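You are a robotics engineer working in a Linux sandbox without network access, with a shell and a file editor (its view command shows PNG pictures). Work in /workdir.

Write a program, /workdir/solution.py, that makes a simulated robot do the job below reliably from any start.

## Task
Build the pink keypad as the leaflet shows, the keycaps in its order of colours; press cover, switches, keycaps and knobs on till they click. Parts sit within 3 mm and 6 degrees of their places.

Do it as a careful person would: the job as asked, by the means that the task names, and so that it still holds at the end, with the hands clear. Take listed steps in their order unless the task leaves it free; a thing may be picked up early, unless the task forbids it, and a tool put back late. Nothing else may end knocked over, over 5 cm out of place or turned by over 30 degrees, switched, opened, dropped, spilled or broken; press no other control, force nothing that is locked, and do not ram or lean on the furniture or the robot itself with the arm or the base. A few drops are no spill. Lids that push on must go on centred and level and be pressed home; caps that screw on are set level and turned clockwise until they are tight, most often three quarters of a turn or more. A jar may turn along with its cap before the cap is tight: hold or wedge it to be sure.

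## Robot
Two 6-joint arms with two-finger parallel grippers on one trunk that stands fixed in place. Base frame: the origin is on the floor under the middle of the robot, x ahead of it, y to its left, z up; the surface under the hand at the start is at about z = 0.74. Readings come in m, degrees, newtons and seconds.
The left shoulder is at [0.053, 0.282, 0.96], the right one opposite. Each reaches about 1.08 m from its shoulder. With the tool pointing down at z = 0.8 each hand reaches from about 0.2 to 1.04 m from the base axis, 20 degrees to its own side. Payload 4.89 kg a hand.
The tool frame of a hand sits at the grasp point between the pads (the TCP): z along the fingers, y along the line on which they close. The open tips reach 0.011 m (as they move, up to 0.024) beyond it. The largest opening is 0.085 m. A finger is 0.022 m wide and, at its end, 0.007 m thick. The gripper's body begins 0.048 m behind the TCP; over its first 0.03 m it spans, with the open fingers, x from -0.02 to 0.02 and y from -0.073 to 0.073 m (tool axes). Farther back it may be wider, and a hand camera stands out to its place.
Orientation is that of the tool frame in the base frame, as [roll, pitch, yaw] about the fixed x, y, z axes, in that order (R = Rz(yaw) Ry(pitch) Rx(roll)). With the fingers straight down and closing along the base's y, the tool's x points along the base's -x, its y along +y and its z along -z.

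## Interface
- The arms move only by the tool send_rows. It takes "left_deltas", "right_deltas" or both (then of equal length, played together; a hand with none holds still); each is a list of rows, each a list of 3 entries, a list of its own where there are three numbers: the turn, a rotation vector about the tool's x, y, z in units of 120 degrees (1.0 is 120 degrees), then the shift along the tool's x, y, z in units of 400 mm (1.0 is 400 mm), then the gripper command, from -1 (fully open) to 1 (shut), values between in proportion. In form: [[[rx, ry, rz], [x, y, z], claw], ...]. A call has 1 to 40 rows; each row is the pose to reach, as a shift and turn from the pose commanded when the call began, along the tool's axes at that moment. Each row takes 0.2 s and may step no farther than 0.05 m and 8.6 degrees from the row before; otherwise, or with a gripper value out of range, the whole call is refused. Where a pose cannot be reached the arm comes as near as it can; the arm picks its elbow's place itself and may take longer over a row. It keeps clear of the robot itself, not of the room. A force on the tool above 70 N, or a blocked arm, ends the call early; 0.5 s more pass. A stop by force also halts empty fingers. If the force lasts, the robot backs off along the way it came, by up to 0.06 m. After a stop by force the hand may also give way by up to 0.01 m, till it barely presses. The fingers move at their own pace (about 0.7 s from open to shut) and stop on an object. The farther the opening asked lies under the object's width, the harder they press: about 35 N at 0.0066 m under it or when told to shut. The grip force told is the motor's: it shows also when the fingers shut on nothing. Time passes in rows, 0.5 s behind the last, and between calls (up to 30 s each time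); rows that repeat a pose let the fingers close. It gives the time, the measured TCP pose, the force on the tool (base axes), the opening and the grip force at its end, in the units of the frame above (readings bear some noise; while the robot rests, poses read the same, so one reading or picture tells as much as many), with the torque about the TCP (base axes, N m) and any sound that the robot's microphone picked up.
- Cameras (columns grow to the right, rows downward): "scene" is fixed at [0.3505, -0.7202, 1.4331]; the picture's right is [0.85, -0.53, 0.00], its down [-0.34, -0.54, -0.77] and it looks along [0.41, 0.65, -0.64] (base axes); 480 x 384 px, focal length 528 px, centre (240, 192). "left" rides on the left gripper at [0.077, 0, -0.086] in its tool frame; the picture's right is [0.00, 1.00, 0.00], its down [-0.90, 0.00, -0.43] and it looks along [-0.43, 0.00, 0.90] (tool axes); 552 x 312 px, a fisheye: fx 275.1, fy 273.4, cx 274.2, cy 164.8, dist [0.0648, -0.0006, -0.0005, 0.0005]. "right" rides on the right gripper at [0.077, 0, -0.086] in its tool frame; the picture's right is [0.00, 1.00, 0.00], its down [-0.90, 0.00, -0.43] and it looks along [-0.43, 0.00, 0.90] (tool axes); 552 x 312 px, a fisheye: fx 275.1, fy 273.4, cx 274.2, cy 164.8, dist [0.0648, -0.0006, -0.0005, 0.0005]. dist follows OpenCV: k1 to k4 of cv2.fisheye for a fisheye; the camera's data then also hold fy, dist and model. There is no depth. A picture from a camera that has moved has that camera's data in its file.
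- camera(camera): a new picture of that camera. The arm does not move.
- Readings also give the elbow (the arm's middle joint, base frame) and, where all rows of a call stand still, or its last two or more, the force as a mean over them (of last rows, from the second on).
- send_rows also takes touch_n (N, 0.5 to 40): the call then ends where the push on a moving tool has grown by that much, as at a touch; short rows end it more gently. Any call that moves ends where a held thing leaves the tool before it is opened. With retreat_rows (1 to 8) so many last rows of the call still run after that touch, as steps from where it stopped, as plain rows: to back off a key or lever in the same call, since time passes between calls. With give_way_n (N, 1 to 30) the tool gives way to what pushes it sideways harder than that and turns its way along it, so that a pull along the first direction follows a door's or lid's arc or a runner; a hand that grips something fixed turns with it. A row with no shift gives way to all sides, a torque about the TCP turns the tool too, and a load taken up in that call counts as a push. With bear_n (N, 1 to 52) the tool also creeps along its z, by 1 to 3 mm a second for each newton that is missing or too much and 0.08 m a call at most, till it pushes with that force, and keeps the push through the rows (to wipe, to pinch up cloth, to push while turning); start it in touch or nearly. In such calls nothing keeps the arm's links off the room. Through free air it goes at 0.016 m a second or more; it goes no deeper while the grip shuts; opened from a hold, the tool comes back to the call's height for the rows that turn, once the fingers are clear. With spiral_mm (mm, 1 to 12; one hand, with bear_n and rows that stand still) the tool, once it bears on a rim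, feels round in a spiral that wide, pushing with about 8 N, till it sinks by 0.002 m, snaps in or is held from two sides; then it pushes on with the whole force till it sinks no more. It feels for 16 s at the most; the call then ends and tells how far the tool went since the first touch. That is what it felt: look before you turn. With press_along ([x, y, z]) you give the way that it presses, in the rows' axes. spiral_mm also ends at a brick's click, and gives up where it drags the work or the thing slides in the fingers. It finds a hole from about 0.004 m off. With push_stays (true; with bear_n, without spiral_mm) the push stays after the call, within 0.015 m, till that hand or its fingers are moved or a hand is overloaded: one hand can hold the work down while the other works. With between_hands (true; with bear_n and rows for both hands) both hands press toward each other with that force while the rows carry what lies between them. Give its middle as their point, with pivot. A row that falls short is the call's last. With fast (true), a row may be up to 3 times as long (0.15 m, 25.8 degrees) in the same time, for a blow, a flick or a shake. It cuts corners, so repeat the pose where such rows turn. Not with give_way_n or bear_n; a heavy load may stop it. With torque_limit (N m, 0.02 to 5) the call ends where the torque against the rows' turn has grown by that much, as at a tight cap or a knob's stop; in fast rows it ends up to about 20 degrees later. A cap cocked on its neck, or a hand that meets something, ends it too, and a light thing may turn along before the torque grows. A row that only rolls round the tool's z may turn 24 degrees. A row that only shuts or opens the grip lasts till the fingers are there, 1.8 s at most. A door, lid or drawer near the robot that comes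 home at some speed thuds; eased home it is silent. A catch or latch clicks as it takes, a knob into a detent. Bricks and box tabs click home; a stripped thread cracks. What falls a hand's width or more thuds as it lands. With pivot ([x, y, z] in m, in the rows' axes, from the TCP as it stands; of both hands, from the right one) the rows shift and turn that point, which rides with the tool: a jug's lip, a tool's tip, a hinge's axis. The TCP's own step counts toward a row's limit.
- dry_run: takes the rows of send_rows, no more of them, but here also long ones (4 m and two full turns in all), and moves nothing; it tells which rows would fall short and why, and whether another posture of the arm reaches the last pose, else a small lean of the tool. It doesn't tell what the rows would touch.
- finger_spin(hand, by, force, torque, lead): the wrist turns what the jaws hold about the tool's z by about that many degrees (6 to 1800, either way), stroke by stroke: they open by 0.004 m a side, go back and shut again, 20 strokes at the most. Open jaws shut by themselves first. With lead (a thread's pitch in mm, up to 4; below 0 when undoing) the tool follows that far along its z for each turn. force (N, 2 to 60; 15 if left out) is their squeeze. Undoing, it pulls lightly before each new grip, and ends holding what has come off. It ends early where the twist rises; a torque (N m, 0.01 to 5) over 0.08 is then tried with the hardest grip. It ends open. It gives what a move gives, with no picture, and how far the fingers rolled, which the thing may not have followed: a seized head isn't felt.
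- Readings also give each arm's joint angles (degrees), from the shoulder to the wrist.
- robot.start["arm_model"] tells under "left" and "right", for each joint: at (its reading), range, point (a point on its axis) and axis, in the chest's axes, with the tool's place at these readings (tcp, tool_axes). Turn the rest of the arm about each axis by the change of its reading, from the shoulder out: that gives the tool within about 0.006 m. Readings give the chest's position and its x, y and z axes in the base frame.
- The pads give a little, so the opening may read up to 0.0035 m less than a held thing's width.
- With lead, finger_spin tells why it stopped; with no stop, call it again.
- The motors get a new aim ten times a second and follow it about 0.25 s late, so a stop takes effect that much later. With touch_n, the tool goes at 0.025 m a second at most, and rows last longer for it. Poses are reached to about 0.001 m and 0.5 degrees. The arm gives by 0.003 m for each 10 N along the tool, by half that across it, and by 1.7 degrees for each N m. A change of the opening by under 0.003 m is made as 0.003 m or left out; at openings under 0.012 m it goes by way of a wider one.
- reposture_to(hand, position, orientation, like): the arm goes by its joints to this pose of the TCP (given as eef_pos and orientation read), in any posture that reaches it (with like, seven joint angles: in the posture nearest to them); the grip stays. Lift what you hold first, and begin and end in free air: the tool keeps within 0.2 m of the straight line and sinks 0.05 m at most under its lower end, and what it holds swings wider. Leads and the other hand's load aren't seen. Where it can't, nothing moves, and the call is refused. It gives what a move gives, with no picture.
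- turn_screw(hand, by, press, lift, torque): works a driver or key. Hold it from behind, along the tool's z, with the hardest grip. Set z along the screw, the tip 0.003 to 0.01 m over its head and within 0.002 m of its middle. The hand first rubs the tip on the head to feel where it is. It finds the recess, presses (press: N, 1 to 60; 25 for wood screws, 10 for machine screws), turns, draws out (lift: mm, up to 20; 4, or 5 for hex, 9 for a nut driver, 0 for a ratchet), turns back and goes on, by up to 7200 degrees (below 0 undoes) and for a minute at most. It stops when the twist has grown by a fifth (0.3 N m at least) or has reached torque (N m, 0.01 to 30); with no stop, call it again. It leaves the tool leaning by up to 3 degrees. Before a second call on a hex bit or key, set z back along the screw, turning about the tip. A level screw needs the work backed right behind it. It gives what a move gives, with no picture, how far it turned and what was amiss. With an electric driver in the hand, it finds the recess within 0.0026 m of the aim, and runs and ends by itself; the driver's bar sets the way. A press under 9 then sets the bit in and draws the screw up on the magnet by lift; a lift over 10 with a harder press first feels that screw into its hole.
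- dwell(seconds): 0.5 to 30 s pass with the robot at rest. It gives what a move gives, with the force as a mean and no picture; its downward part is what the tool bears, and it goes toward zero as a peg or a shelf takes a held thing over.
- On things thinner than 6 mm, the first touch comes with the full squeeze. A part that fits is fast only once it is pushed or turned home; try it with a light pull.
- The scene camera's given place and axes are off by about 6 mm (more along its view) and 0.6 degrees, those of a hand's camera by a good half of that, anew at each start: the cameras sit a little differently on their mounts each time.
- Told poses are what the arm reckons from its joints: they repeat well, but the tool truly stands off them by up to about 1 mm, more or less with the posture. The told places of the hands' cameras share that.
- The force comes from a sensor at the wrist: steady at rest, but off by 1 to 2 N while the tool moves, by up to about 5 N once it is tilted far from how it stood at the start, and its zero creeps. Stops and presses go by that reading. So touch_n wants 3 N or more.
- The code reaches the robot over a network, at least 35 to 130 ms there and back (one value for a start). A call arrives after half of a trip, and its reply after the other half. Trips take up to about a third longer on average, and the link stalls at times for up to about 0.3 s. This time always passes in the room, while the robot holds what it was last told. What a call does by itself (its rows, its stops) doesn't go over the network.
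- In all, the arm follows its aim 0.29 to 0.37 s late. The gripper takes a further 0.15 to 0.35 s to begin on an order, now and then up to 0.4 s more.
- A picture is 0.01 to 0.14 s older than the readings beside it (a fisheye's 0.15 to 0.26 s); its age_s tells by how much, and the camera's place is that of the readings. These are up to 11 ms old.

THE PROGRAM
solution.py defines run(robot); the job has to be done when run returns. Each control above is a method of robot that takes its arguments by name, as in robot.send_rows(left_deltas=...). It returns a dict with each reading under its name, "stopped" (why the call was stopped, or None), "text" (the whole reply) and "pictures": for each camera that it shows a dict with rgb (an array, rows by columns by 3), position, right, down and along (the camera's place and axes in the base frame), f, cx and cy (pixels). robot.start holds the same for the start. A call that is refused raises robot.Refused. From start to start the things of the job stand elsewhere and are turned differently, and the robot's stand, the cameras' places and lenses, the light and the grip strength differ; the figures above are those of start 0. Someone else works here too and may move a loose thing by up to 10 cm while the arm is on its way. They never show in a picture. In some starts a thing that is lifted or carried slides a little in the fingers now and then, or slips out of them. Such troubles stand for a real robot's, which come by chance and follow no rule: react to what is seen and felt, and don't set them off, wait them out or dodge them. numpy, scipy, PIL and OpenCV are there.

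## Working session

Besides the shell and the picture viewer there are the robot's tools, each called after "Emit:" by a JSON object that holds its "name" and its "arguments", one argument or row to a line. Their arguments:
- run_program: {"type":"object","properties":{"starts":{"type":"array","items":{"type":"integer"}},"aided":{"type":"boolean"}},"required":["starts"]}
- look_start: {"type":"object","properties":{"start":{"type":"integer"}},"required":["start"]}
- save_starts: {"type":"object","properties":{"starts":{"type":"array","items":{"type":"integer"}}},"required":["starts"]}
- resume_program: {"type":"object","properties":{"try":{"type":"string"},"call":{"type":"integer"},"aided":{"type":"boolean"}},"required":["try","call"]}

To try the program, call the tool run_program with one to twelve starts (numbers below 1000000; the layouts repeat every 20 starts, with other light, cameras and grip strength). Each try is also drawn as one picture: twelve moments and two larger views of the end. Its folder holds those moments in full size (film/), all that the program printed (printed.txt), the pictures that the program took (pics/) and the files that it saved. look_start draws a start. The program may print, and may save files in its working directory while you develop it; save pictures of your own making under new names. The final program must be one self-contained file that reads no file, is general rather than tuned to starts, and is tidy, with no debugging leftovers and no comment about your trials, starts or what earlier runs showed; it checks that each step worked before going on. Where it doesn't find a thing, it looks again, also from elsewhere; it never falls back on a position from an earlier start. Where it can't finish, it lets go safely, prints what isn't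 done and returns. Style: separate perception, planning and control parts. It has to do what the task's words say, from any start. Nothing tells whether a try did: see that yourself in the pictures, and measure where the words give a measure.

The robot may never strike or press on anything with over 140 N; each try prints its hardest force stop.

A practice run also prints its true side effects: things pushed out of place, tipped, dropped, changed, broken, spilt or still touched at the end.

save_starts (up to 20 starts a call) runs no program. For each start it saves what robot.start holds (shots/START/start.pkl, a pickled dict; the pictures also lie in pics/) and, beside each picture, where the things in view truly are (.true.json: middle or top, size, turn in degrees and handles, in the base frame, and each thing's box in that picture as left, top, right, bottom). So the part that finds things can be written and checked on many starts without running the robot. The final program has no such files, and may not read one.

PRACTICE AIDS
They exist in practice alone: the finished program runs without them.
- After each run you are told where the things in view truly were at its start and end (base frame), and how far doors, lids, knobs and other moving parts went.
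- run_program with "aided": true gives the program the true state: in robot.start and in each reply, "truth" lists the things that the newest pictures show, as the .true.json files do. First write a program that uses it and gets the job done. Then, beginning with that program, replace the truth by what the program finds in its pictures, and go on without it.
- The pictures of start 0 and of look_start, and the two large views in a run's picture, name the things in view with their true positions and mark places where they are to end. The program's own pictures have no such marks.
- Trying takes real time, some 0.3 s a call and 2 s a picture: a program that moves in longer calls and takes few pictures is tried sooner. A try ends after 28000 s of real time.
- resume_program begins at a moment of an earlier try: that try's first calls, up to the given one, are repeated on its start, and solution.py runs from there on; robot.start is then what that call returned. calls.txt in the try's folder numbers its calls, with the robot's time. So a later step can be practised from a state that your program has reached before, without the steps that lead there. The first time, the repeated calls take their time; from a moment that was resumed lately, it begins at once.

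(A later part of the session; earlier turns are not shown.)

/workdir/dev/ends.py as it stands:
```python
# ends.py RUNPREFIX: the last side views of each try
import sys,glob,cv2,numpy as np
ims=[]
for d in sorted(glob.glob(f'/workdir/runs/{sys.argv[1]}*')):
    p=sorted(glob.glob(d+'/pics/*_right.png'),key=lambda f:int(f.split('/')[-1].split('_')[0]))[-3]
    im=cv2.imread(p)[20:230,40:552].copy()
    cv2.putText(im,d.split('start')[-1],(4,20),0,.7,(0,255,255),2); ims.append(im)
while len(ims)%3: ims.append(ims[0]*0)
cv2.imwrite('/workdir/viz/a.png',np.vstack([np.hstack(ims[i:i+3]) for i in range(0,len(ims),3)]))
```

View /workdir/viz/a.png

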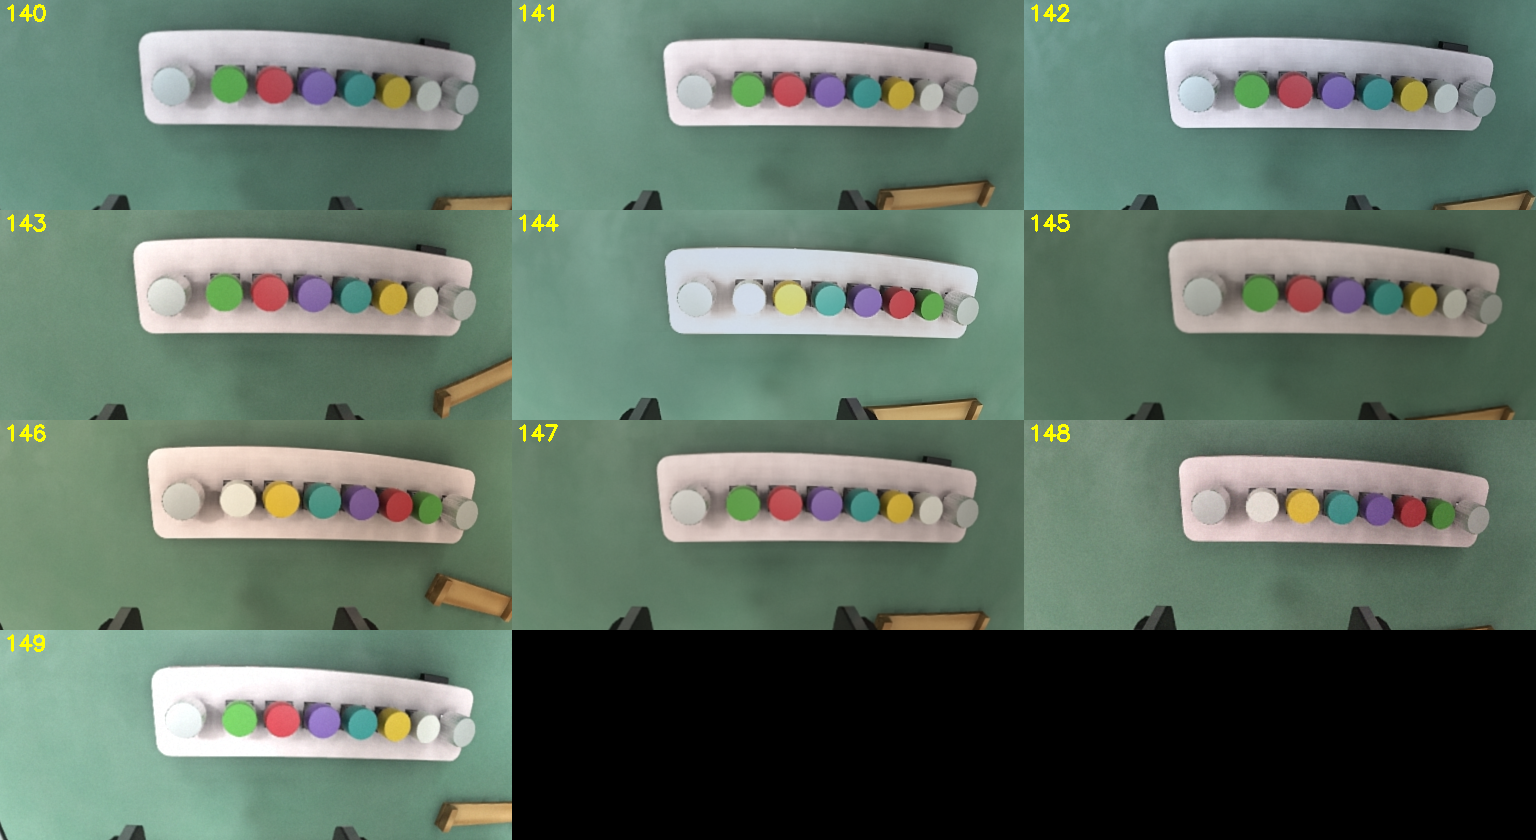

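View /workdir/runs/047_start140/film.png

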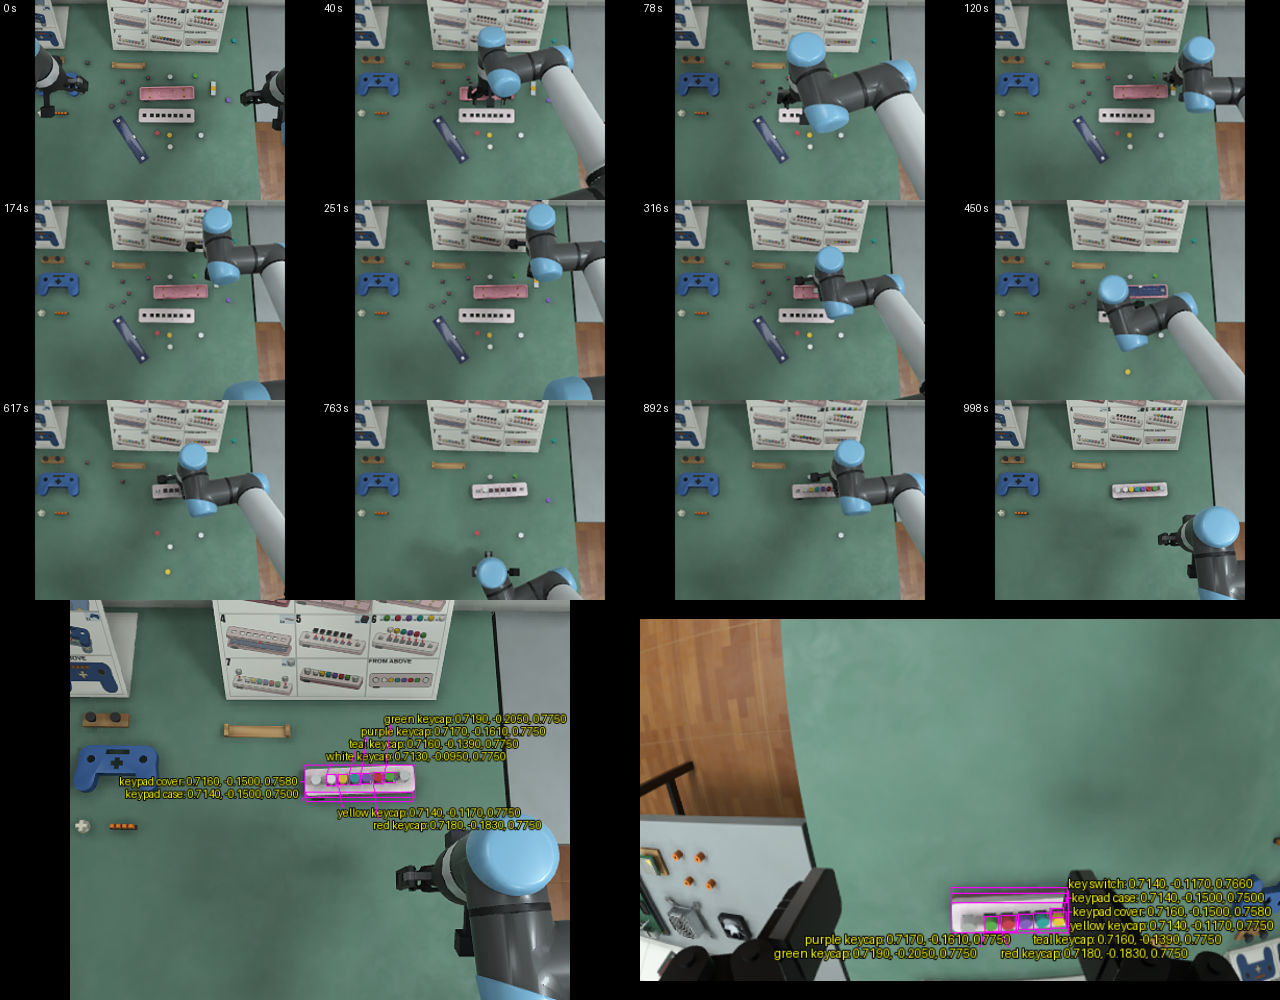

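Emit:
{"name": "run_program", "arguments": {
  "starts": [150,151,152,153,154,155,156,157,158,159]
}}

```text
start 150: the program ran to its end; ended at 820 s after 503 calls; force stops 0; side effects: none; picture: runs/048_start150/film.png
truly, at the start (base frame, m): keypad case middle [0.661, -0.001, 0.75], turned -96.0 degrees; keypad battery middle [0.686, -0.29, 0.745], turned -32.0 degrees; keypad board middle [0.475, 0.144, 0.759], turned -175.0 degrees; keypad cover middle [0.569, -0.06, 0.746], turned -96.0 degrees; key switch middle [0.645, 0.2, 0.748], turned -97.0 degrees; white keycap middle [0.459, -0.311, 0.745], turned -142.0 degrees; key switch middle [0.624, 0.137, 0.748], turned -141.0 degrees; yellow keycap middle [0.539, -0.198, 0.745], turned -163.0 degrees; key switch middle [0.406, 0.147, 0.748], turned 111.0 degrees; teal keycap middle [0.765, -0.261, 0.745], turned 11.0 degrees; key switch middle [0.784, -0.012, 0.748], turned -91.0 degrees; purple keycap middle [0.63, -0.27, 0.745], turned 30.0 degrees; key switch middle [0.698, 0.141, 0.748], turned -51.0 degrees; red keycap middle [0.48, -0.165, 0.745], turned 129.0 degrees; key switch middle [0.702, 0.206, 0.748], turned -140.0 degrees; green keycap middle [0.735, -0.083, 0.745], turned 160.0 degrees
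truly, at the end (base frame, m): keypad case middle [0.66, -0.004, 0.75], turned -96.0 degrees; keypad battery middle [0.662, -0.004, 0.75], turned 84.0 degrees; keypad board middle [0.662, -0.004, 0.766], turned -97.0 degrees; keypad cover middle [0.662, -0.004, 0.758], turned -96.0 degrees; key switch middle [0.669, 0.051, 0.766], turned -96.0 degrees; white keycap middle [0.669, 0.051, 0.775], turned 33.0 degrees; key switch middle [0.661, -0.015, 0.766], turned 84.0 degrees; yellow keycap middle [0.666, 0.029, 0.775], turned -175.0 degrees; key switch middle [0.656, -0.059, 0.766], turned -6.0 degrees; teal keycap middle [0.664, 0.007, 0.775], turned 4.0 degrees; key switch middle [0.664, 0.007, 0.766], turned -96.0 degrees; purple keycap middle [0.661, -0.015, 0.775], turned -157.0 degrees; key switch middle [0.666, 0.029, 0.766], turned -96.0 degrees; red keycap middle [0.659, -0.037, 0.775], turned 123.0 degrees; key switch middle [0.659, -0.037, 0.766], turned 174.0 degrees; green keycap middle [0.656, -0.059, 0.775], turned 154.0 degrees

start 151: the program ran to its end; ended at 775 s after 501 calls; force stops 0; side effects: none; picture: runs/048_start151/film.png
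truly, at the start (base frame, m): keypad case middle [0.601, 0.005, 0.75], turned -87.0 degrees; keypad battery middle [0.66, -0.157, 0.745], turned 5.0 degrees; keypad board middle [0.436, 0.021, 0.761], turned -148.0 degrees; keypad cover middle [0.517, 0.004, 0.746], turned -93.0 degrees; key switch middle [0.671, 0.139, 0.748], turned -177.0 degrees; white keycap middle [0.69, -0.1, 0.745], turned -84.0 degrees; key switch middle [0.545, 0.204, 0.748], turned 75.0 degrees; yellow keycap middle [0.676, -0.202, 0.745], turned 111.0 degrees; key switch middle [0.542, 0.311, 0.748], turned 8.0 degrees; teal keycap middle [0.739, -0.155, 0.745], turned 35.0 degrees; key switch middle [0.707, 0.002, 0.748], turned 61.0 degrees; purple keycap middle [0.54, -0.144, 0.745], turned -150.0 degrees; key switch middle [0.633, 0.229, 0.748], turned 56.0 degrees; red keycap middle [0.708, -0.262, 0.745], turned -47.0 degrees; key switch middle [0.488, 0.141, 0.748], turned 57.0 degrees; green keycap middle [0.55, -0.292, 0.745], turned 76.0 degrees
truly, at the end (base frame, m): keypad case middle [0.602, 0.005, 0.75], turned -87.0 degrees; keypad battery middle [0.604, 0.006, 0.75], turned -87.0 degrees; keypad board middle [0.604, 0.006, 0.766], turned -87.0 degrees; keypad cover middle [0.604, 0.006, 0.758], turned -87.0 degrees; key switch middle [0.605, -0.005, 0.766], turned 3.0 degrees; white keycap middle [0.601, 0.06, 0.775], turned 99.0 degrees; key switch middle [0.601, 0.06, 0.766], turned 93.0 degrees; yellow keycap middle [0.602, 0.038, 0.775], turned 111.0 degrees; key switch middle [0.607, -0.049, 0.766], turned 3.0 degrees; teal keycap middle [0.603, 0.017, 0.775], turned 38.0 degrees; key switch middle [0.602, 0.038, 0.766], turned 94.0 degrees; purple keycap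 middle [0.605, -0.005, 0.775], turned 33.0 degrees; key switch middle [0.606, -0.027, 0.766], turned 93.0 degrees; red keycap middle [0.606, -0.027, 0.775], turned -44.0 degrees; key switch middle [0.603, 0.017, 0.766], turned 93.0 degrees; green keycap middle [0.607, -0.049, 0.775], turned 79.0 degrees

start 152: the program ran to its end; ended at 759 s after 498 calls; force stops 0; side effects: none; picture: runs/048_start152/film.png
truly, at the start (base frame, m): keypad case middle [0.716, -0.181, 0.75], turned -86.0 degrees; keypad battery middle [0.823, -0.195, 0.745], turned 61.0 degrees; keypad board middle [0.609, -0.151, 0.761], turned 72.0 degrees; keypad cover middle [0.619, -0.178, 0.746], turned -89.0 degrees; key switch middle [0.663, 0.224, 0.748], turned -91.0 degrees; white keycap middle [0.502, -0.21, 0.745], turned -100.0 degrees; key switch middle [0.686, -0.005, 0.748], turned -138.0 degrees; yellow keycap middle [0.857, -0.4, 0.745], turned -6.0 degrees; key switch middle [0.722, 0.018, 0.748], turned -176.0 degrees; teal keycap middle [0.895, -0.423, 0.745], turned -29.0 degrees; key switch middle [0.619, 0.156, 0.748], turned -140.0 degrees; purple keycap middle [0.544, -0.322, 0.745], turned -21.0 degrees; key switch middle [0.488, -0.056, 0.748], turned 162.0 degrees; red keycap middle [0.833, -0.271, 0.745], turned 13.0 degrees; key switch middle [0.801, -0.097, 0.748], turned 169.0 degrees; green keycap middle [0.45, -0.327, 0.745], turned 41.0 degrees
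truly, at the end (base frame, m): keypad case middle [0.717, -0.18, 0.75], turned -86.0 degrees; keypad battery middle [0.719, -0.18, 0.75], turned -87.0 degrees; keypad board middle [0.719, -0.18, 0.766], turned -86.0 degrees; keypad cover middle [0.719, -0.18, 0.758], turned -86.0 degrees; key switch middle [0.716, -0.125, 0.766], turned -86.0 degrees; white keycap middle [0.716, -0.125, 0.775], turned 84.0 degrees; key switch middle [0.721, -0.213, 0.766], turned -177.0 degrees; yellow keycap middle [0.717, -0.147, 0.775], turned -29.0 degrees; key switch middle [0.717, -0.147, 0.766], turned -177.0 degrees; teal keycap middle [0.718, -0.169, 0.775], turned -86.0 degrees; key switch middle [0.718, -0.169, 0.766], turned -176.0 degrees; purple keycap middle [0.72, -0.191, 0.775], turned 163.0 degrees; key switch middle [0.72, -0.191, 0.766], turned 3.0 degrees; red keycap middle [0.721, -0.213, 0.775], turned -73.0 degrees; key switch middle [0.723, -0.235, 0.766], turned -177.0 degrees; green keycap middle [0.723, -0.235, 0.775], turned 44.0 degrees

start 153: the program ran to its end; ended at 770 s after 496 calls; force stops 0; side effects: none; picture: runs/048_start153/film.png
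truly, at the start (base frame, m): keypad case middle [0.651, -0.122, 0.75], turned 90.0 degrees; keypad battery middle [0.604, -0.391, 0.745], turned -96.0 degrees; keypad board middle [0.553, 0.136, 0.75], turned -174.0 degrees; keypad cover middle [0.562, -0.108, 0.746], turned -92.0 degrees; key switch middle [0.759, 0.13, 0.748], turned 63.0 degrees; white keycap middle [0.789, -0.322, 0.745], turned -109.0 degrees; key switch middle [0.45, 0.046, 0.748], turned 19.0 degrees; yellow keycap middle [0.5, -0.101, 0.745], turned 123.0 degrees; key switch middle [0.629, 0.04, 0.748], turned -132.0 degrees; teal keycap middle [0.505, -0.224, 0.745], turned 63.0 degrees; key switch middle [0.772, -0.211, 0.748], turned 168.0 degrees; purple keycap middle [0.564, -0.294, 0.745], turned 163.0 degrees; key switch middle [0.725, -0.256, 0.748], turned -24.0 degrees; red keycap middle [0.655, -0.266, 0.745], turned -86.0 degrees; key switch middle [0.458, 0.158, 0.748], turned -7.0 degrees; green keycap middle [0.696, -0.299, 0.745], turned -137.0 degrees
truly, at the end (base frame, m): keypad case middle [0.651, -0.122, 0.75], turned 91.0 degrees; keypad battery middle [0.649, -0.122, 0.75], turned -89.0 degrees; keypad board middle [0.649, -0.122, 0.766], turned 90.0 degrees; keypad cover middle [0.649, -0.122, 0.758], turned 91.0 degrees; key switch middle [0.649, -0.089, 0.766], turned 0.0 degrees; white keycap middle [0.649, -0.177, 0.775], turned 72.0 degrees; key switch middle [0.649, -0.111, 0.766], turned 180.0 degrees; yellow keycap middle [0.649, -0.155, 0.775], turned -58.0 degrees; key switch middle [0.649, -0.133, 0.766], turned -89.0 degrees; teal keycap middle [0.649, -0.133, 0.775], turned 63.0 degrees; key switch middle [0.649, -0.155, 0.766], turned 180.0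 degrees; purple keycap middle [0.649, -0.111, 0.775], turned -16.0 degrees; key switch middle [0.649, -0.177, 0.766], turned 0.0 degrees; red keycap middle [0.649, -0.089, 0.775], turned -86.0 degrees; key switch middle [0.648, -0.067, 0.766], turned 0.0 degrees; green keycap middle [0.648, -0.067, 0.775], turned -136.0 degrees

start 154: the program ran to its end; ended at 866 s after 538 calls; force stops 0; side effects: none; picture: runs/048_start154/film.png
truly, at the start (base frame, m): keypad case middle [0.597, -0.106, 0.75], turned -90.0 degrees; keypad battery middle [0.608, -0.309, 0.745], turned 33.0 degrees; keypad board middle [0.71, 0.128, 0.762], turned 119.0 degrees; keypad cover middle [0.512, -0.144, 0.746], turned 93.0 degrees; key switch middle [0.448, -0.022, 0.748], turned -4.0 degrees; white keycap middle [0.381, -0.286, 0.745], turned 139.0 degrees; key switch middle [0.396, -0.097, 0.748], turned 125.0 degrees; yellow keycap middle [0.666, -0.018, 0.745], turned -54.0 degrees; key switch middle [0.393, 0.09, 0.748], turned 47.0 degrees; teal keycap middle [0.657, -0.158, 0.745], turned 76.0 degrees; key switch middle [0.712, -0.088, 0.748], turned -55.0 degrees; purple keycap middle [0.719, -0.316, 0.745], turned 67.0 degrees; key switch middle [0.434, 0.02, 0.748], turned 90.0 degrees; red keycap middle [0.394, -0.208, 0.745], turned -32.0 degrees; key switch middle [0.563, 0.139, 0.748], turned -51.0 degrees; green keycap middle [0.533, -0.28, 0.745], turned 146.0 degrees
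truly, at the end (base frame, m): keypad case middle [0.599, -0.108, 0.75], turned -91.0 degrees; keypad battery middle [0.601, -0.108, 0.75], turned -91.0 degrees; keypad board middle [0.601, -0.108, 0.766], turned -91.0 degrees; keypad cover middle [0.601, -0.108, 0.758], turned -91.0 degrees; key switch middle [0.602, -0.053, 0.766], turned 179.0 degrees; white keycap middle [0.602, -0.053, 0.775], turned -84.0 degrees; key switch middle [0.6, -0.163, 0.766], turned 89.0 degrees; yellow keycap middle [0.602, -0.075, 0.775], turned -52.0 degrees; key switch middle [0.6, -0.141, 0.766], turned -1.0 degrees; teal keycap middle [0.601, -0.097, 0.775], turned 75.0 degrees; key switch middle [0.601, -0.097, 0.766], turned -91.0 degrees; purple keycap middle [0.601, -0.119, 0.775], turned -116.0 degrees; key switch middle [0.602, -0.075, 0.766], turned 89.0 degrees; red keycap middle [0.6, -0.141, 0.775], turned -34.0 degrees; key switch middle [0.601, -0.119, 0.766], turned 89.0 degrees; green keycap middle [0.6, -0.163, 0.775], turned 146.0 degrees
cover: it did not go in

start 155: the program ran to its end; ended at 971 s after 609 calls; force stops 0; side effects: none; picture: runs/048_start155/film.png
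truly, at the start (base frame, m): keypad case middle [0.673, 0.029, 0.75], turned -93.0 degrees; keypad battery middle [0.785, -0.254, 0.745], turned -33.0 degrees; keypad board middle [0.59, 0.225, 0.75], turned -153.0 degrees; keypad cover middle [0.579, -0.034, 0.746], turned -86.0 degrees; key switch middle [0.456, 0.071, 0.748], turned 142.0 degrees; white keycap middle [0.762, -0.125, 0.745], turned -93.0 degrees; key switch middle [0.741, -0.013, 0.748], turned 89.0 degrees; yellow keycap middle [0.712, -0.295, 0.745], turned 11.0 degrees; key switch middle [0.747, 0.276, 0.748], turned -98.0 degrees; teal keycap middle [0.652, -0.244, 0.745], turned 42.0 degrees; key switch middle [0.588, -0.201, 0.748], turned 175.0 degrees; purple keycap middle [0.646, -0.201, 0.745], turned -171.0 degrees; key switch middle [0.5, -0.034, 0.748], turned 40.0 degrees; red keycap middle [0.727, -0.175, 0.745], turned -134.0 degrees; key switch middle [0.448, -0.026, 0.748], turned 20.0 degrees; green keycap middle [0.496, 0.006, 0.745], turned 13.0 degrees
truly, at the end (base frame, m): keypad case middle [0.675, 0.03, 0.75], turned -93.0 degrees; keypad battery middle [0.677, 0.03, 0.75], turned -93.0 degrees; keypad board middle [0.677, 0.03, 0.766], turned -93.0 degrees; keypad cover middle [0.677, 0.03, 0.758], turned -93.0 degrees; key switch middle [0.68, 0.085, 0.766], turned 177.0 degrees; white keycap middle [0.68, 0.085, 0.775], turned 85.0 degrees; key switch middle [0.677, 0.019, 0.766], turned -93.0 degrees; yellow keycap middle [0.679, 0.063, 0.775], turned 13.0 degrees; key switch middle [0.674, -0.025, 0.766], turned -93.0 degrees; teal keycap middle [0.678, 0.041, 0.775], turned 39.0 degrees; key switch middle [0.678, 0.041, 0.766], turned 87.0 degrees; purple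 keycap middle [0.677, 0.019, 0.775], turned 6.0 degrees; key switch middle [0.679, 0.063, 0.766], turned -2.0 degrees; red keycap middle [0.676, -0.003, 0.775], turned -137.0 degrees; key switch middle [0.676, -0.003, 0.766], turned -3.0 degrees; green keycap middle [0.674, -0.025, 0.775], turned 10.0 degrees
switch: it slipped out of the fingers

start 156: the program ran to its end; ended at 1050 s after 640 calls; force stops 0; side effects: none; picture: runs/048_start156/film.png
truly, at the start (base frame, m): keypad case middle [0.613, -0.15, 0.75], turned -90.0 degrees; keypad battery middle [0.538, -0.295, 0.745], turned -9.0 degrees; keypad board middle [0.433, -0.066, 0.75], turned -135.0 degrees; keypad cover middle [0.446, -0.162, 0.746], turned 39.0 degrees; key switch middle [0.55, 0.099, 0.748], turned -122.0 degrees; white keycap middle [0.534, -0.379, 0.745], turned -136.0 degrees; key switch middle [0.597, 0.076, 0.748], turned -178.0 degrees; yellow keycap middle [0.604, -0.014, 0.745], turned -120.0 degrees; key switch middle [0.434, 0.117, 0.748], turned -109.0 degrees; teal keycap middle [0.605, -0.347, 0.745], turned 123.0 degrees; key switch middle [0.673, -0.242, 0.748], turned -140.0 degrees; purple keycap middle [0.71, -0.408, 0.745], turned -159.0 degrees; key switch middle [0.681, -0.158, 0.748], turned -148.0 degrees; red keycap middle [0.48, -0.443, 0.745], turned 134.0 degrees; key switch middle [0.655, 0.1, 0.748], turned -87.0 degrees; green keycap middle [0.721, -0.365, 0.745], turned 109.0 degrees
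truly, at the end (base frame, m): keypad case middle [0.613, -0.15, 0.75], turned -90.0 degrees; keypad battery middle [0.615, -0.15, 0.75], turned -90.0 degrees; keypad board middle [0.616, -0.15, 0.766], turned -90.0 degrees; keypad cover middle [0.616, -0.15, 0.758], turned -90.0 degrees; key switch middle [0.616, -0.161, 0.766], turned 90.0 degrees; white keycap middle [0.616, -0.095, 0.775], turned 44.0 degrees; key switch middle [0.616, -0.139, 0.766], turned -180.0 degrees; yellow keycap middle [0.616, -0.117, 0.775], turned -172.0 degrees; key switch middle [0.616, -0.183, 0.766], turned -90.0 degrees; teal keycap middle [0.616, -0.139, 0.775], turned 123.0 degrees; key switch middle [0.616, -0.117, 0.766], turned -180.0 degrees; purple keycap middle [0.616, -0.161, 0.775], turned 21.0 degrees; key switch middle [0.616, -0.205, 0.766], turned 180.0 degrees; red keycap middle [0.616, -0.183, 0.775], turned 134.0 degrees; key switch middle [0.616, -0.095, 0.766], turned 90.0 degrees; green keycap middle [0.616, -0.205, 0.775], turned 108.0 degrees
switch: it slipped out of the fingers
switch: the fingers met something
knob: it slipped out of the fingers

start 157: the program ran to its end; ended at 784 s after 499 calls; force stops 0; side effects: none; picture: runs/048_start157/film.png
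truly, at the start (base frame, m): keypad case middle [0.601, -0.034, 0.75], turned -94.0 degrees; keypad battery middle [0.7, -0.255, 0.745], turned -140.0 degrees; keypad board middle [0.403, 0.202, 0.75], turned 100.0 degrees; keypad cover middle [0.468, -0.247, 0.746], turned 15.0 degrees; key switch middle [0.737, -0.046, 0.748], turned 172.0 degrees; white keycap middle [0.419, -0.097, 0.745], turned 138.0 degrees; key switch middle [0.513, 0.167, 0.748], turned 44.0 degrees; yellow keycap middle [0.707, -0.101, 0.745], turned -25.0 degrees; key switch middle [0.566, 0.177, 0.748], turned 80.0 degrees; teal keycap middle [0.638, -0.269, 0.745], turned -157.0 degrees; key switch middle [0.672, 0.143, 0.748], turned 107.0 degrees; purple keycap middle [0.747, -0.138, 0.745], turned -174.0 degrees; key switch middle [0.475, 0.203, 0.748], turned -131.0 degrees; red keycap middle [0.736, -0.34, 0.745], turned -103.0 degrees; key switch middle [0.377, 0.163, 0.748], turned 135.0 degrees; green keycap middle [0.696, -0.141, 0.745], turned -170.0 degrees
truly, at the end (base frame, m): keypad case middle [0.6, -0.034, 0.75], turned -94.0 degrees; keypad battery middle [0.603, -0.035, 0.75], turned -94.0 degrees; keypad board middle [0.603, -0.034, 0.766], turned -94.0 degrees; keypad cover middle [0.603, -0.035, 0.758], turned -94.0 degrees; key switch middle [0.599, -0.089, 0.766], turned 176.0 degrees; white keycap middle [0.606, 0.02, 0.775], turned -47.0 degrees; key switch middle [0.603, -0.024, 0.766], turned 86.0 degrees; yellow keycap middle [0.605, -0.002, 0.775], turned -105.0 degrees; key switch middle [0.605, -0.002, 0.766], turned 86.0 degrees; teal keycap middle [0.603, -0.024, 0.775], turned -161.0 degrees; key switch middle [0.606, 0.02, 0.766], turned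 -94.0 degrees; purple keycap middle [0.602, -0.046, 0.775], turned 92.0 degrees; key switch middle [0.602, -0.046, 0.766], turned -4.0 degrees; red keycap middle [0.6, -0.068, 0.775], turned -122.0 degrees; key switch middle [0.6, -0.068, 0.766], turned -4.0 degrees; green keycap middle [0.599, -0.089, 0.775], turned -174.0 degrees

start 158: the program ran to its end; ended at 917 s after 600 calls; force stops 0; side effects: none; picture: runs/048_start158/film.png
truly, at the start (base frame, m): keypad case middle [0.605, -0.101, 0.75], turned -92.0 degrees; keypad battery middle [0.64, -0.293, 0.745], turned -3.0 degrees; keypad board middle [0.642, 0.118, 0.75], turned 48.0 degrees; keypad cover middle [0.523, -0.131, 0.746], turned -85.0 degrees; key switch middle [0.477, 0.159, 0.748], turned -139.0 degrees; white keycap middle [0.62, -0.343, 0.745], turned 126.0 degrees; key switch middle [0.515, 0.105, 0.748], turned -70.0 degrees; yellow keycap middle [0.708, -0.26, 0.745], turned -2.0 degrees; key switch middle [0.726, -0.131, 0.748], turned -95.0 degrees; teal keycap middle [0.486, -0.357, 0.745], turned -174.0 degrees; key switch middle [0.601, -0.256, 0.748], turned 24.0 degrees; purple keycap middle [0.437, -0.093, 0.745], turned 18.0 degrees; key switch middle [0.419, 0.021, 0.748], turned -180.0 degrees; red keycap middle [0.503, -0.311, 0.745], turned 80.0 degrees; key switch middle [0.717, -0.084, 0.748], turned 55.0 degrees; green keycap middle [0.787, -0.383, 0.745], turned 180.0 degrees
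truly, at the end (base frame, m): keypad case middle [0.605, -0.101, 0.75], turned -91.0 degrees; keypad battery middle [0.607, -0.102, 0.75], turned 88.0 degrees; keypad board middle [0.607, -0.101, 0.766], turned -91.0 degrees; keypad cover middle [0.608, -0.101, 0.758], turned -91.0 degrees; key switch middle [0.607, -0.112, 0.766], turned 88.0 degrees; white keycap middle [0.609, -0.046, 0.775], turned -55.0 degrees; key switch middle [0.609, -0.046, 0.766], turned 89.0 degrees; yellow keycap middle [0.608, -0.068, 0.775], turned 1.0 degrees; key switch middle [0.607, -0.134, 0.766], turned 179.0 degrees; teal keycap middle [0.608, -0.09, 0.775], turned -175.0 degrees; key switch middle [0.608, -0.068, 0.766], turned -1.0 degrees; purple keycap middle [0.607, -0.112, 0.775], turned -163.0 degrees; key switch middle [0.606, -0.156, 0.766], turned 178.0 degrees; red keycap middle [0.607, -0.134, 0.775], turned 79.0 degrees; key switch middle [0.608, -0.09, 0.766], turned 88.0 degrees; green keycap middle [0.606, -0.156, 0.775], turned 28.0 degrees
board: it slipped out of the fingers
cover: the arm was stopped: stopped in row 2 (right hand): the held thing left the tool; the commanded pose is now the measured one
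cover: it slipped out of the fingers
switch: it slipped out of the fingers

start 159: the program ran to its end; ended at 1248 s after 734 calls; force stops 0; side effects: none; picture: runs/048_start159/film.png
truly, at the start (base frame, m): keypad case middle [0.648, -0.05, 0.75], turned -94.0 degrees; keypad battery middle [0.728, -0.16, 0.745], turned 58.0 degrees; keypad board middle [0.606, 0.152, 0.75], turned -12.0 degrees; keypad cover middle [0.517, -0.035, 0.746], turned 84.0 degrees; key switch middle [0.573, 0.251, 0.748], turned 81.0 degrees; white keycap middle [0.47, -0.305, 0.745], turned 168.0 degrees; key switch middle [0.471, 0.147, 0.748], turned 72.0 degrees; yellow keycap middle [0.609, -0.286, 0.745], turned -84.0 degrees; key switch middle [0.583, -0.121, 0.748], turned -93.0 degrees; teal keycap middle [0.567, -0.172, 0.745], turned -113.0 degrees; key switch middle [0.635, 0.244, 0.748], turned -102.0 degrees; purple keycap middle [0.397, -0.247, 0.745], turned -31.0 degrees; key switch middle [0.62, 0.082, 0.748], turned 102.0 degrees; red keycap middle [0.443, -0.004, 0.745], turned 77.0 degrees; key switch middle [0.504, 0.294, 0.748], turned 175.0 degrees; green keycap middle [0.588, 0.046, 0.745], turned 108.0 degrees
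truly, at the end (base frame, m): keypad case middle [0.646, -0.052, 0.75], turned -94.0 degrees; keypad battery middle [0.649, -0.052, 0.75], turned 86.0 degrees; keypad board middle [0.648, -0.052, 0.766], turned -94.0 degrees; keypad cover middle [0.649, -0.052, 0.758], turned -94.0 degrees; key switch middle [0.646, -0.085, 0.766], turned -94.0 degrees; white keycap middle [0.652, 0.003, 0.775], turned -16.0 degrees; key switch middle [0.652, 0.003, 0.766], turned -94.0 degrees; yellow keycap middle [0.651, -0.019, 0.775], turned -94.0 degrees; key switch middle [0.649, -0.041, 0.766], turned -94.0 degrees; teal keycap middle [0.649, -0.041, 0.775], turned -118.0 degrees; key switch middle [0.651, -0.019, 0.766], turned 176.0 degrees; purple keycap middle [0.648, -0.063, 0.775], turned 145.0 degrees; key switch middle [0.648, -0.063, 0.766], turned -94.0 degrees; red keycap middle [0.646, -0.085, 0.775], turned 73.0 degrees; key switch middle [0.645, -0.107, 0.766], turned 176.0 degrees; green keycap middle [0.645, -0.107, 0.775], turned 104.0 degrees
battery: it slipped out of the fingers
switch: it slipped out of the fingers
switch: the fingers did not close on it
switch: it slipped out of the fingers
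```

```bash
cd /workdir && rm -f viz/a.png; python3 dev/ends.py 048; cmp solution.py /tmp/solution_047.py && echo same; wc -l solution.py; ls -la viz/a.png
```

```text
same
1927 solution.py
-rw-r--r-- 1 agent agent 1439483 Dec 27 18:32 viz/a.png
```

View /workdir/viz/a.png

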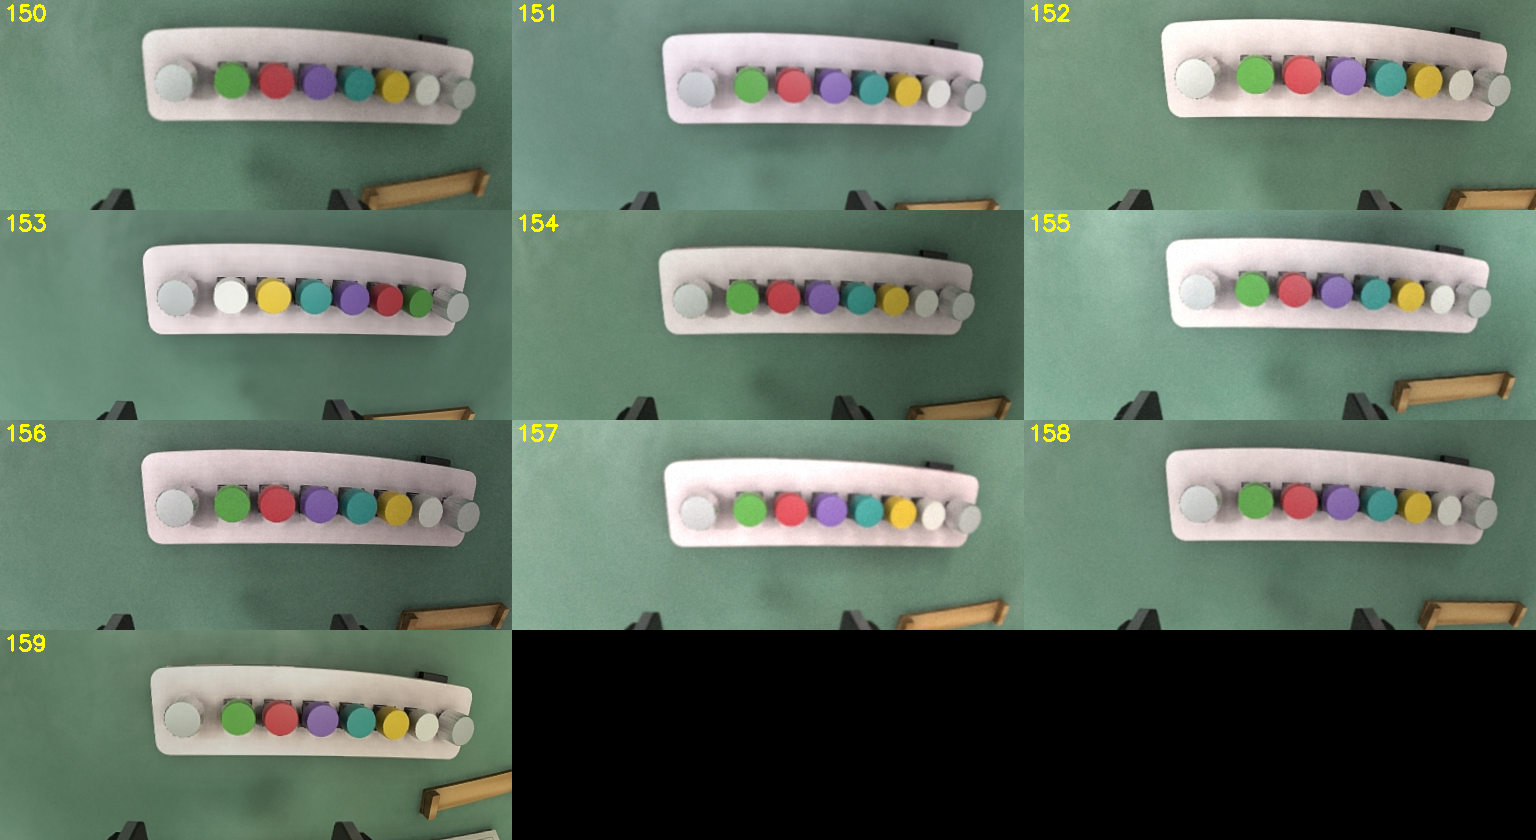

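```bash
cd /workdir && ls -d */*048* 2>/dev/null | head -20; ls; echo; grep -n -i "dry\|look-alike\|which way\|trial" solution.py | head -40
```

```text
runs/048_start150
runs/048_start151
runs/048_start152
runs/048_start153
runs/048_start154
runs/048_start155
runs/048_start156
runs/048_start157
runs/048_start158
runs/048_start159
build.sh
dev
last.sh
montage.py
pics
resume.sh
runs
shots
shots.sh
show.sh
solution.py
src
start0
trace.txt
v.py
viz

1670:        """Keep track of which way round the cover lies once it has left the fingers."""
1780:        """Find out which way round the cover lies. Its ends look alike, but a keycap catches only
1782:        trial = replace(keycap, seat=inv(cover.seat) @ keycap.seat)
1786:            fitting = [way for way in (where, where @ turn(z=180)) if self.catches(trial, way)]
1797:    def catches(self, trial, cover):
1799:        seat = best_seating(trial, cover, self.held, self.terrain)
```

```bash
cd /workdir && sed -n 1,40p solution.py; cat dev/ends.py
```

```text
"""Builds the pink keypad: battery, board, cover, six switches, six keycaps and two knobs.

The right hand's camera surveys the table, reads the order of colours off the leaflet and measures
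each part and its seat by fitting edge models. The cover's two ends look alike; they are told apart
by feeling where a keycap catches on the loose cover. Each part is then picked, lowered till it
touches and, where it clicks, pressed till the click is heard. A part that is missed, dropped or
moved is sought anew and, if it has fallen over, stood upright before it is taken again.
"""
import itertools
from collections import Counter
from contextlib import suppress
from dataclasses import dataclass, field, replace
from functools import cache, cached_property

import cv2
import numpy as np
from numpy.linalg import inv, norm
from scipy.ndimage import minimum_filter1d
from scipy.optimize import least_squares
from scipy.spatial.transform import Rotation


# ---------------------------------------------------------------------------------------------
# Geometry: millimetres and degrees throughout; a pose is a 4 x 4 matrix
# ---------------------------------------------------------------------------------------------

def pose(position=(0, 0, 0), rotation=np.eye(3)):
    matrix = np.eye(4)
    matrix[:3, :3], matrix[:3, 3] = rotation, position
    return matrix


def shift(x=0.0, y=0.0, z=0.0):
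    return pose((x, y, z))


def turn(x=0.0, y=0.0, z=0.0):
    """The pose turned by this rotation vector."""
    return pose(rotation=Rotation.from_rotvec([x, y, z], degrees=True).as_matrix())

# ends.py RUNPREFIX: the last side views of each try
import sys,glob,cv2,numpy as np
ims=[]
for d in sorted(glob.glob(f'/workdir/runs/{sys.argv[1]}*')):
    p=sorted(glob.glob(d+'/pics/*_right.png'),key=lambda f:int(f.split('/')[-1].split('_')[0]))[-3]
    im=cv2.imread(p)[20:230,40:552].copy()
    cv2.putText(im,d.split('start')[-1],(4,20),0,.7,(0,255,255),2); ims.append(im)
while len(ims)%3: ims.append(ims[0]*0)
cv2.imwrite('/workdir/viz/a.png',np.vstack([np.hstack(ims[i:i+3]) for i in range(0,len(ims),3)]))
```

```bash
cd /workdir && sed -n 1770,1927p solution.py
```

```text
        if trouble:
            self.tidy_up()
        if isinstance(trouble, Blocked):
            self.recover(step, dropped=True)
        if step.part is COVER and self.cover is None:
            self.tell_ends(step, next(later for later in self.steps if later.part is KEYCAPS['yellow']))
        self.fetch(step)
        self.install(step)

    def tell_ends(self, cover, keycap):
        """Find out which way round the cover lies. Its ends look alike, but a keycap catches only
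        over its own hole; so one is tried there from both ends, gently and far short of its click."""
        trial = replace(keycap, seat=inv(cover.seat) @ keycap.seat)
        self.fetch(keycap)
        for where in itertools.islice(self.likely_places(cover), 3):
            where = self.locate(COVER, where)
            fitting = [way for way in (where, where @ turn(z=180)) if self.catches(trial, way)]
            if len(fitting) == 1:
                self.cover = fitting[0]
                self.places_of(COVER).insert(0, self.cover)
                self.put_aside()
                return
        self.put_aside()
        self.fetch(cover)
        self.put_aside()
        raise Mishap('its ends could not be told apart where it lay')

    def catches(self, trial, cover):
        arm = self.arm
        seat = best_seating(trial, cover, self.held, self.terrain)
        above = lifted(cover @ seat @ inv(self.held), self.table, arm.load)
        fit = refit([self.look_from(lookout(above, self.terrain, arm.load))], COVER, cover)
        if fit.quality < 0.5:
            return False
        goal = flat(*place(fit.pose @ seat), yaw_of(fit.pose @ seat)) @ inv(self.held)
        self.travel(shift(z=20) @ goal, rest=0)
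        arm.settle(shift(z=6) @ goal)
        caught = arm.touch(shift(z=-3) @ goal, 3, stride=0.5) and arm.height_over(goal) < CLICK_TRAVEL + 3
        self.rise()
        return caught

    def line_up(self, step):
        """Measure the keypad and bring the held part just over its seat, which is returned."""
        arm = self.arm
        for _ in range(3):
            seat = best_seating(step, self.keypad, self.held, self.terrain)
            above = lifted(self.keypad @ seat @ inv(self.held), self.table, arm.load)
            poses = ([ahead(above, 0, left) for left in (62, -62)] if step.part in (BATTERY, COVER)
                     else [lookout(above, self.terrain, arm.load)])
            views = [self.look_from(tool) for tool in poses]
            if self.measure_keypad(views):
                self.check_hold(views[-1])
                hover = shift(z=step.entry + 7)
                self.travel(lifted(self.keypad @ seat @ inv(self.held), self.table, arm.load), rest=0)
                if arm.touch(hover @ self.keypad @ seat @ inv(self.held), 6, stride=4):
                    raise Blocked('something lies in its seat')
                arm.move(hover @ self.keypad @ seat @ inv(self.held), rest=1)
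                view = arm.look()
                self.check_hold(view)
                if self.measure_keypad(views + [view]):
                    arm.settle(hover @ self.keypad @ seat @ inv(self.held))
                    if abs(arm.opening - step.width) > 2.5:
                        raise Mishap('it has slid in the fingers')
                    return seat
            self.survey()
            self.find_keypad()
        raise Mishap('the keypad would not stay in place')

    def install(self, step):
        arm = self.arm
        seat = self.line_up(step)
        goal = self.keypad @ seat @ inv(self.held)
        highest = CLICK_TRAVEL + LEEWAY if step.force else 2.1
        arm.clicked = False
        arm.touch(shift(z=-4) @ goal)
        if not arm.clicked and arm.height_over(goal) > highest and step.part is not BOARD:
            arm.feel()
        if not arm.clicked and arm.height_over(goal) > highest:
            raise Mishap('it did not go in')
        if step.force:
            arm.push(step.force)
            if not arm.clicked:
                arm.feel()
                arm.push(1.3 * step.force)
        where = arm.tool @ self.held
        arm.release(step.width + 7)
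        self.rise()
        if not step.force:
            self.check_laid(step, seat)
        elif not arm.clicked and not self.press(step):
            self.take_back(step, where)
            raise Mishap('it did not click')

    def press(self, step):
        """Feel with shut fingers whether the part sits ready in its seat, and press on it. True if it clicks."""
        arm = self.arm
        top = apply(self.keypad @ step.seat, (0, 0, step.part.size[2] + CLICK_TRAVEL + fingertip(0)))
        tool, arm.clicked = hand_at(*top, heading(arm.aim)), False
        self.rise()
        arm.shut()
        self.travel(shift(z=20) @ tool, rest=0)
        if arm.touch(shift(z=-4) @ tool) and arm.height_over(tool) < 3:
            arm.push(1.5 * step.force)
        self.rise()
        return arm.clicked

    def check_laid(self, step, seat):
        """Look whether a part lies flat in its seat. An end that has just missed is nudged home."""
        for nudges_left in (2, 1, 0):
            views = self.look_over(self.keypad)
            self.measure_keypad(views, CASE_SHELL)
            fit, error = fit_laid(views, step.part, self.keypad @ seat)
            if fit.quality < 0.4:
                raise Mishap('it is not in the case')
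            if error < 3:
                return
            if error > 10 or not nudges_left:
                break
            self.drag(*way_home(step.part, fit.pose, self.keypad @ seat, self.arm.aim), 6)
        self.take_back(step, fit.pose)
        raise Mishap('it was not lying in its seat')

    def take_back(self, step, where):
        tool = where @ inv(self.held)
        self.arm.set_opening(step.width + 7)
        self.travel(shift(z=24) @ tool)
        self.grasp(step, where, tool, 1.0)

    def inspect(self):
        """Look the finished keypad over; returns the steps whose parts don't show in their places."""
        self.arm.set_opening(85)
        views = self.look_over(self.keypad)
        self.measure_keypad(views)
        return [step for step in self.steps
                if step.part.period == 0 and not shows(views, step.part, self.keypad @ step.seat)]

    def finish(self):
        """Lay down whatever is still in the fingers, and take the hand well clear."""
        for _ in range(TRIES):
            with suppress(Mishap):
                self.rise()
                if self.arm.load is not None:
                    self.set_down()
                self.travel(hand_at(500, -250, self.table + 245))
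                return


def run(robot):
    builder = Builder(robot)
    try:
        builder.build()
        for step in builder.inspect():
            print(f'The {step.part.name} does not show in its place.')
    except (Stuck, Mishap) as trouble:
        left = [step.part.name for step in builder.steps[len(builder.done):]] if builder.steps else ['everything']
        print(f'Stopped because {trouble}. Not done: {", ".join(left) or "the last look"}.')
    finally:
        builder.finish()
```

```bash
cd /workdir && ls runs/048_start153 runs/048_start153/film; cat runs/048_start153/printed.txt; ls runs/048_start153/pics | tail -8; for d in runs/047_* runs/048_*; do echo "== $d"; cat $d/printed.txt | cut -c1-160; done
```

```text
runs/048_start153:
calls.txt
film
film.png
pics
printed.txt
solution.py

runs/048_start153/film:
00_0s.png
01_41s.png
02_67s.png
03_109s.png
04_136s.png
05_193s.png
06_245s.png
07_340s.png
08_422s.png
09_585s.png
10_688s.png
11_770s.png
538_right.json
538_right.png
540_right.json
540_right.png
542_right.json
542_right.png
545_right.json
545_right.png
== runs/047_start140
battery: the fingers met something
battery: the arm fell short
== runs/047_start141
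switch: it slipped out of the fingers
== runs/047_start142
== runs/047_start143
switch: it slipped out of the fingers
== runs/047_start144
== runs/047_start145
== runs/047_start146
== runs/047_start147
== runs/047_start148
switch: it slipped out of the fingers
knob: it slipped out of the fingers
== runs/047_start149
red keycap: it slipped out of the fingers
== runs/048_start150
== runs/048_start151
== runs/048_start152
== runs/048_start153
== runs/048_start154
cover: it did not go in
== runs/048_start155
switch: it slipped out of the fingers
== runs/048_start156
switch: it slipped out of the fingers
switch: the fingers met something
knob: it slipped out of the fingers
== runs/048_start157
== runs/048_start158
board: it slipped out of the fingers
cover: the arm was stopped: stopped in row 2 (right hand): the held thing left the tool; the commanded pose is now the measured one
cover: it slipped out of the fingers
switch: it slipped out of the fingers
== runs/048_start159
battery: it slipped out of the fingers
switch: it slipped out of the fingers
switch: the fingers did not close on it
switch: it slipped out of the fingers
```

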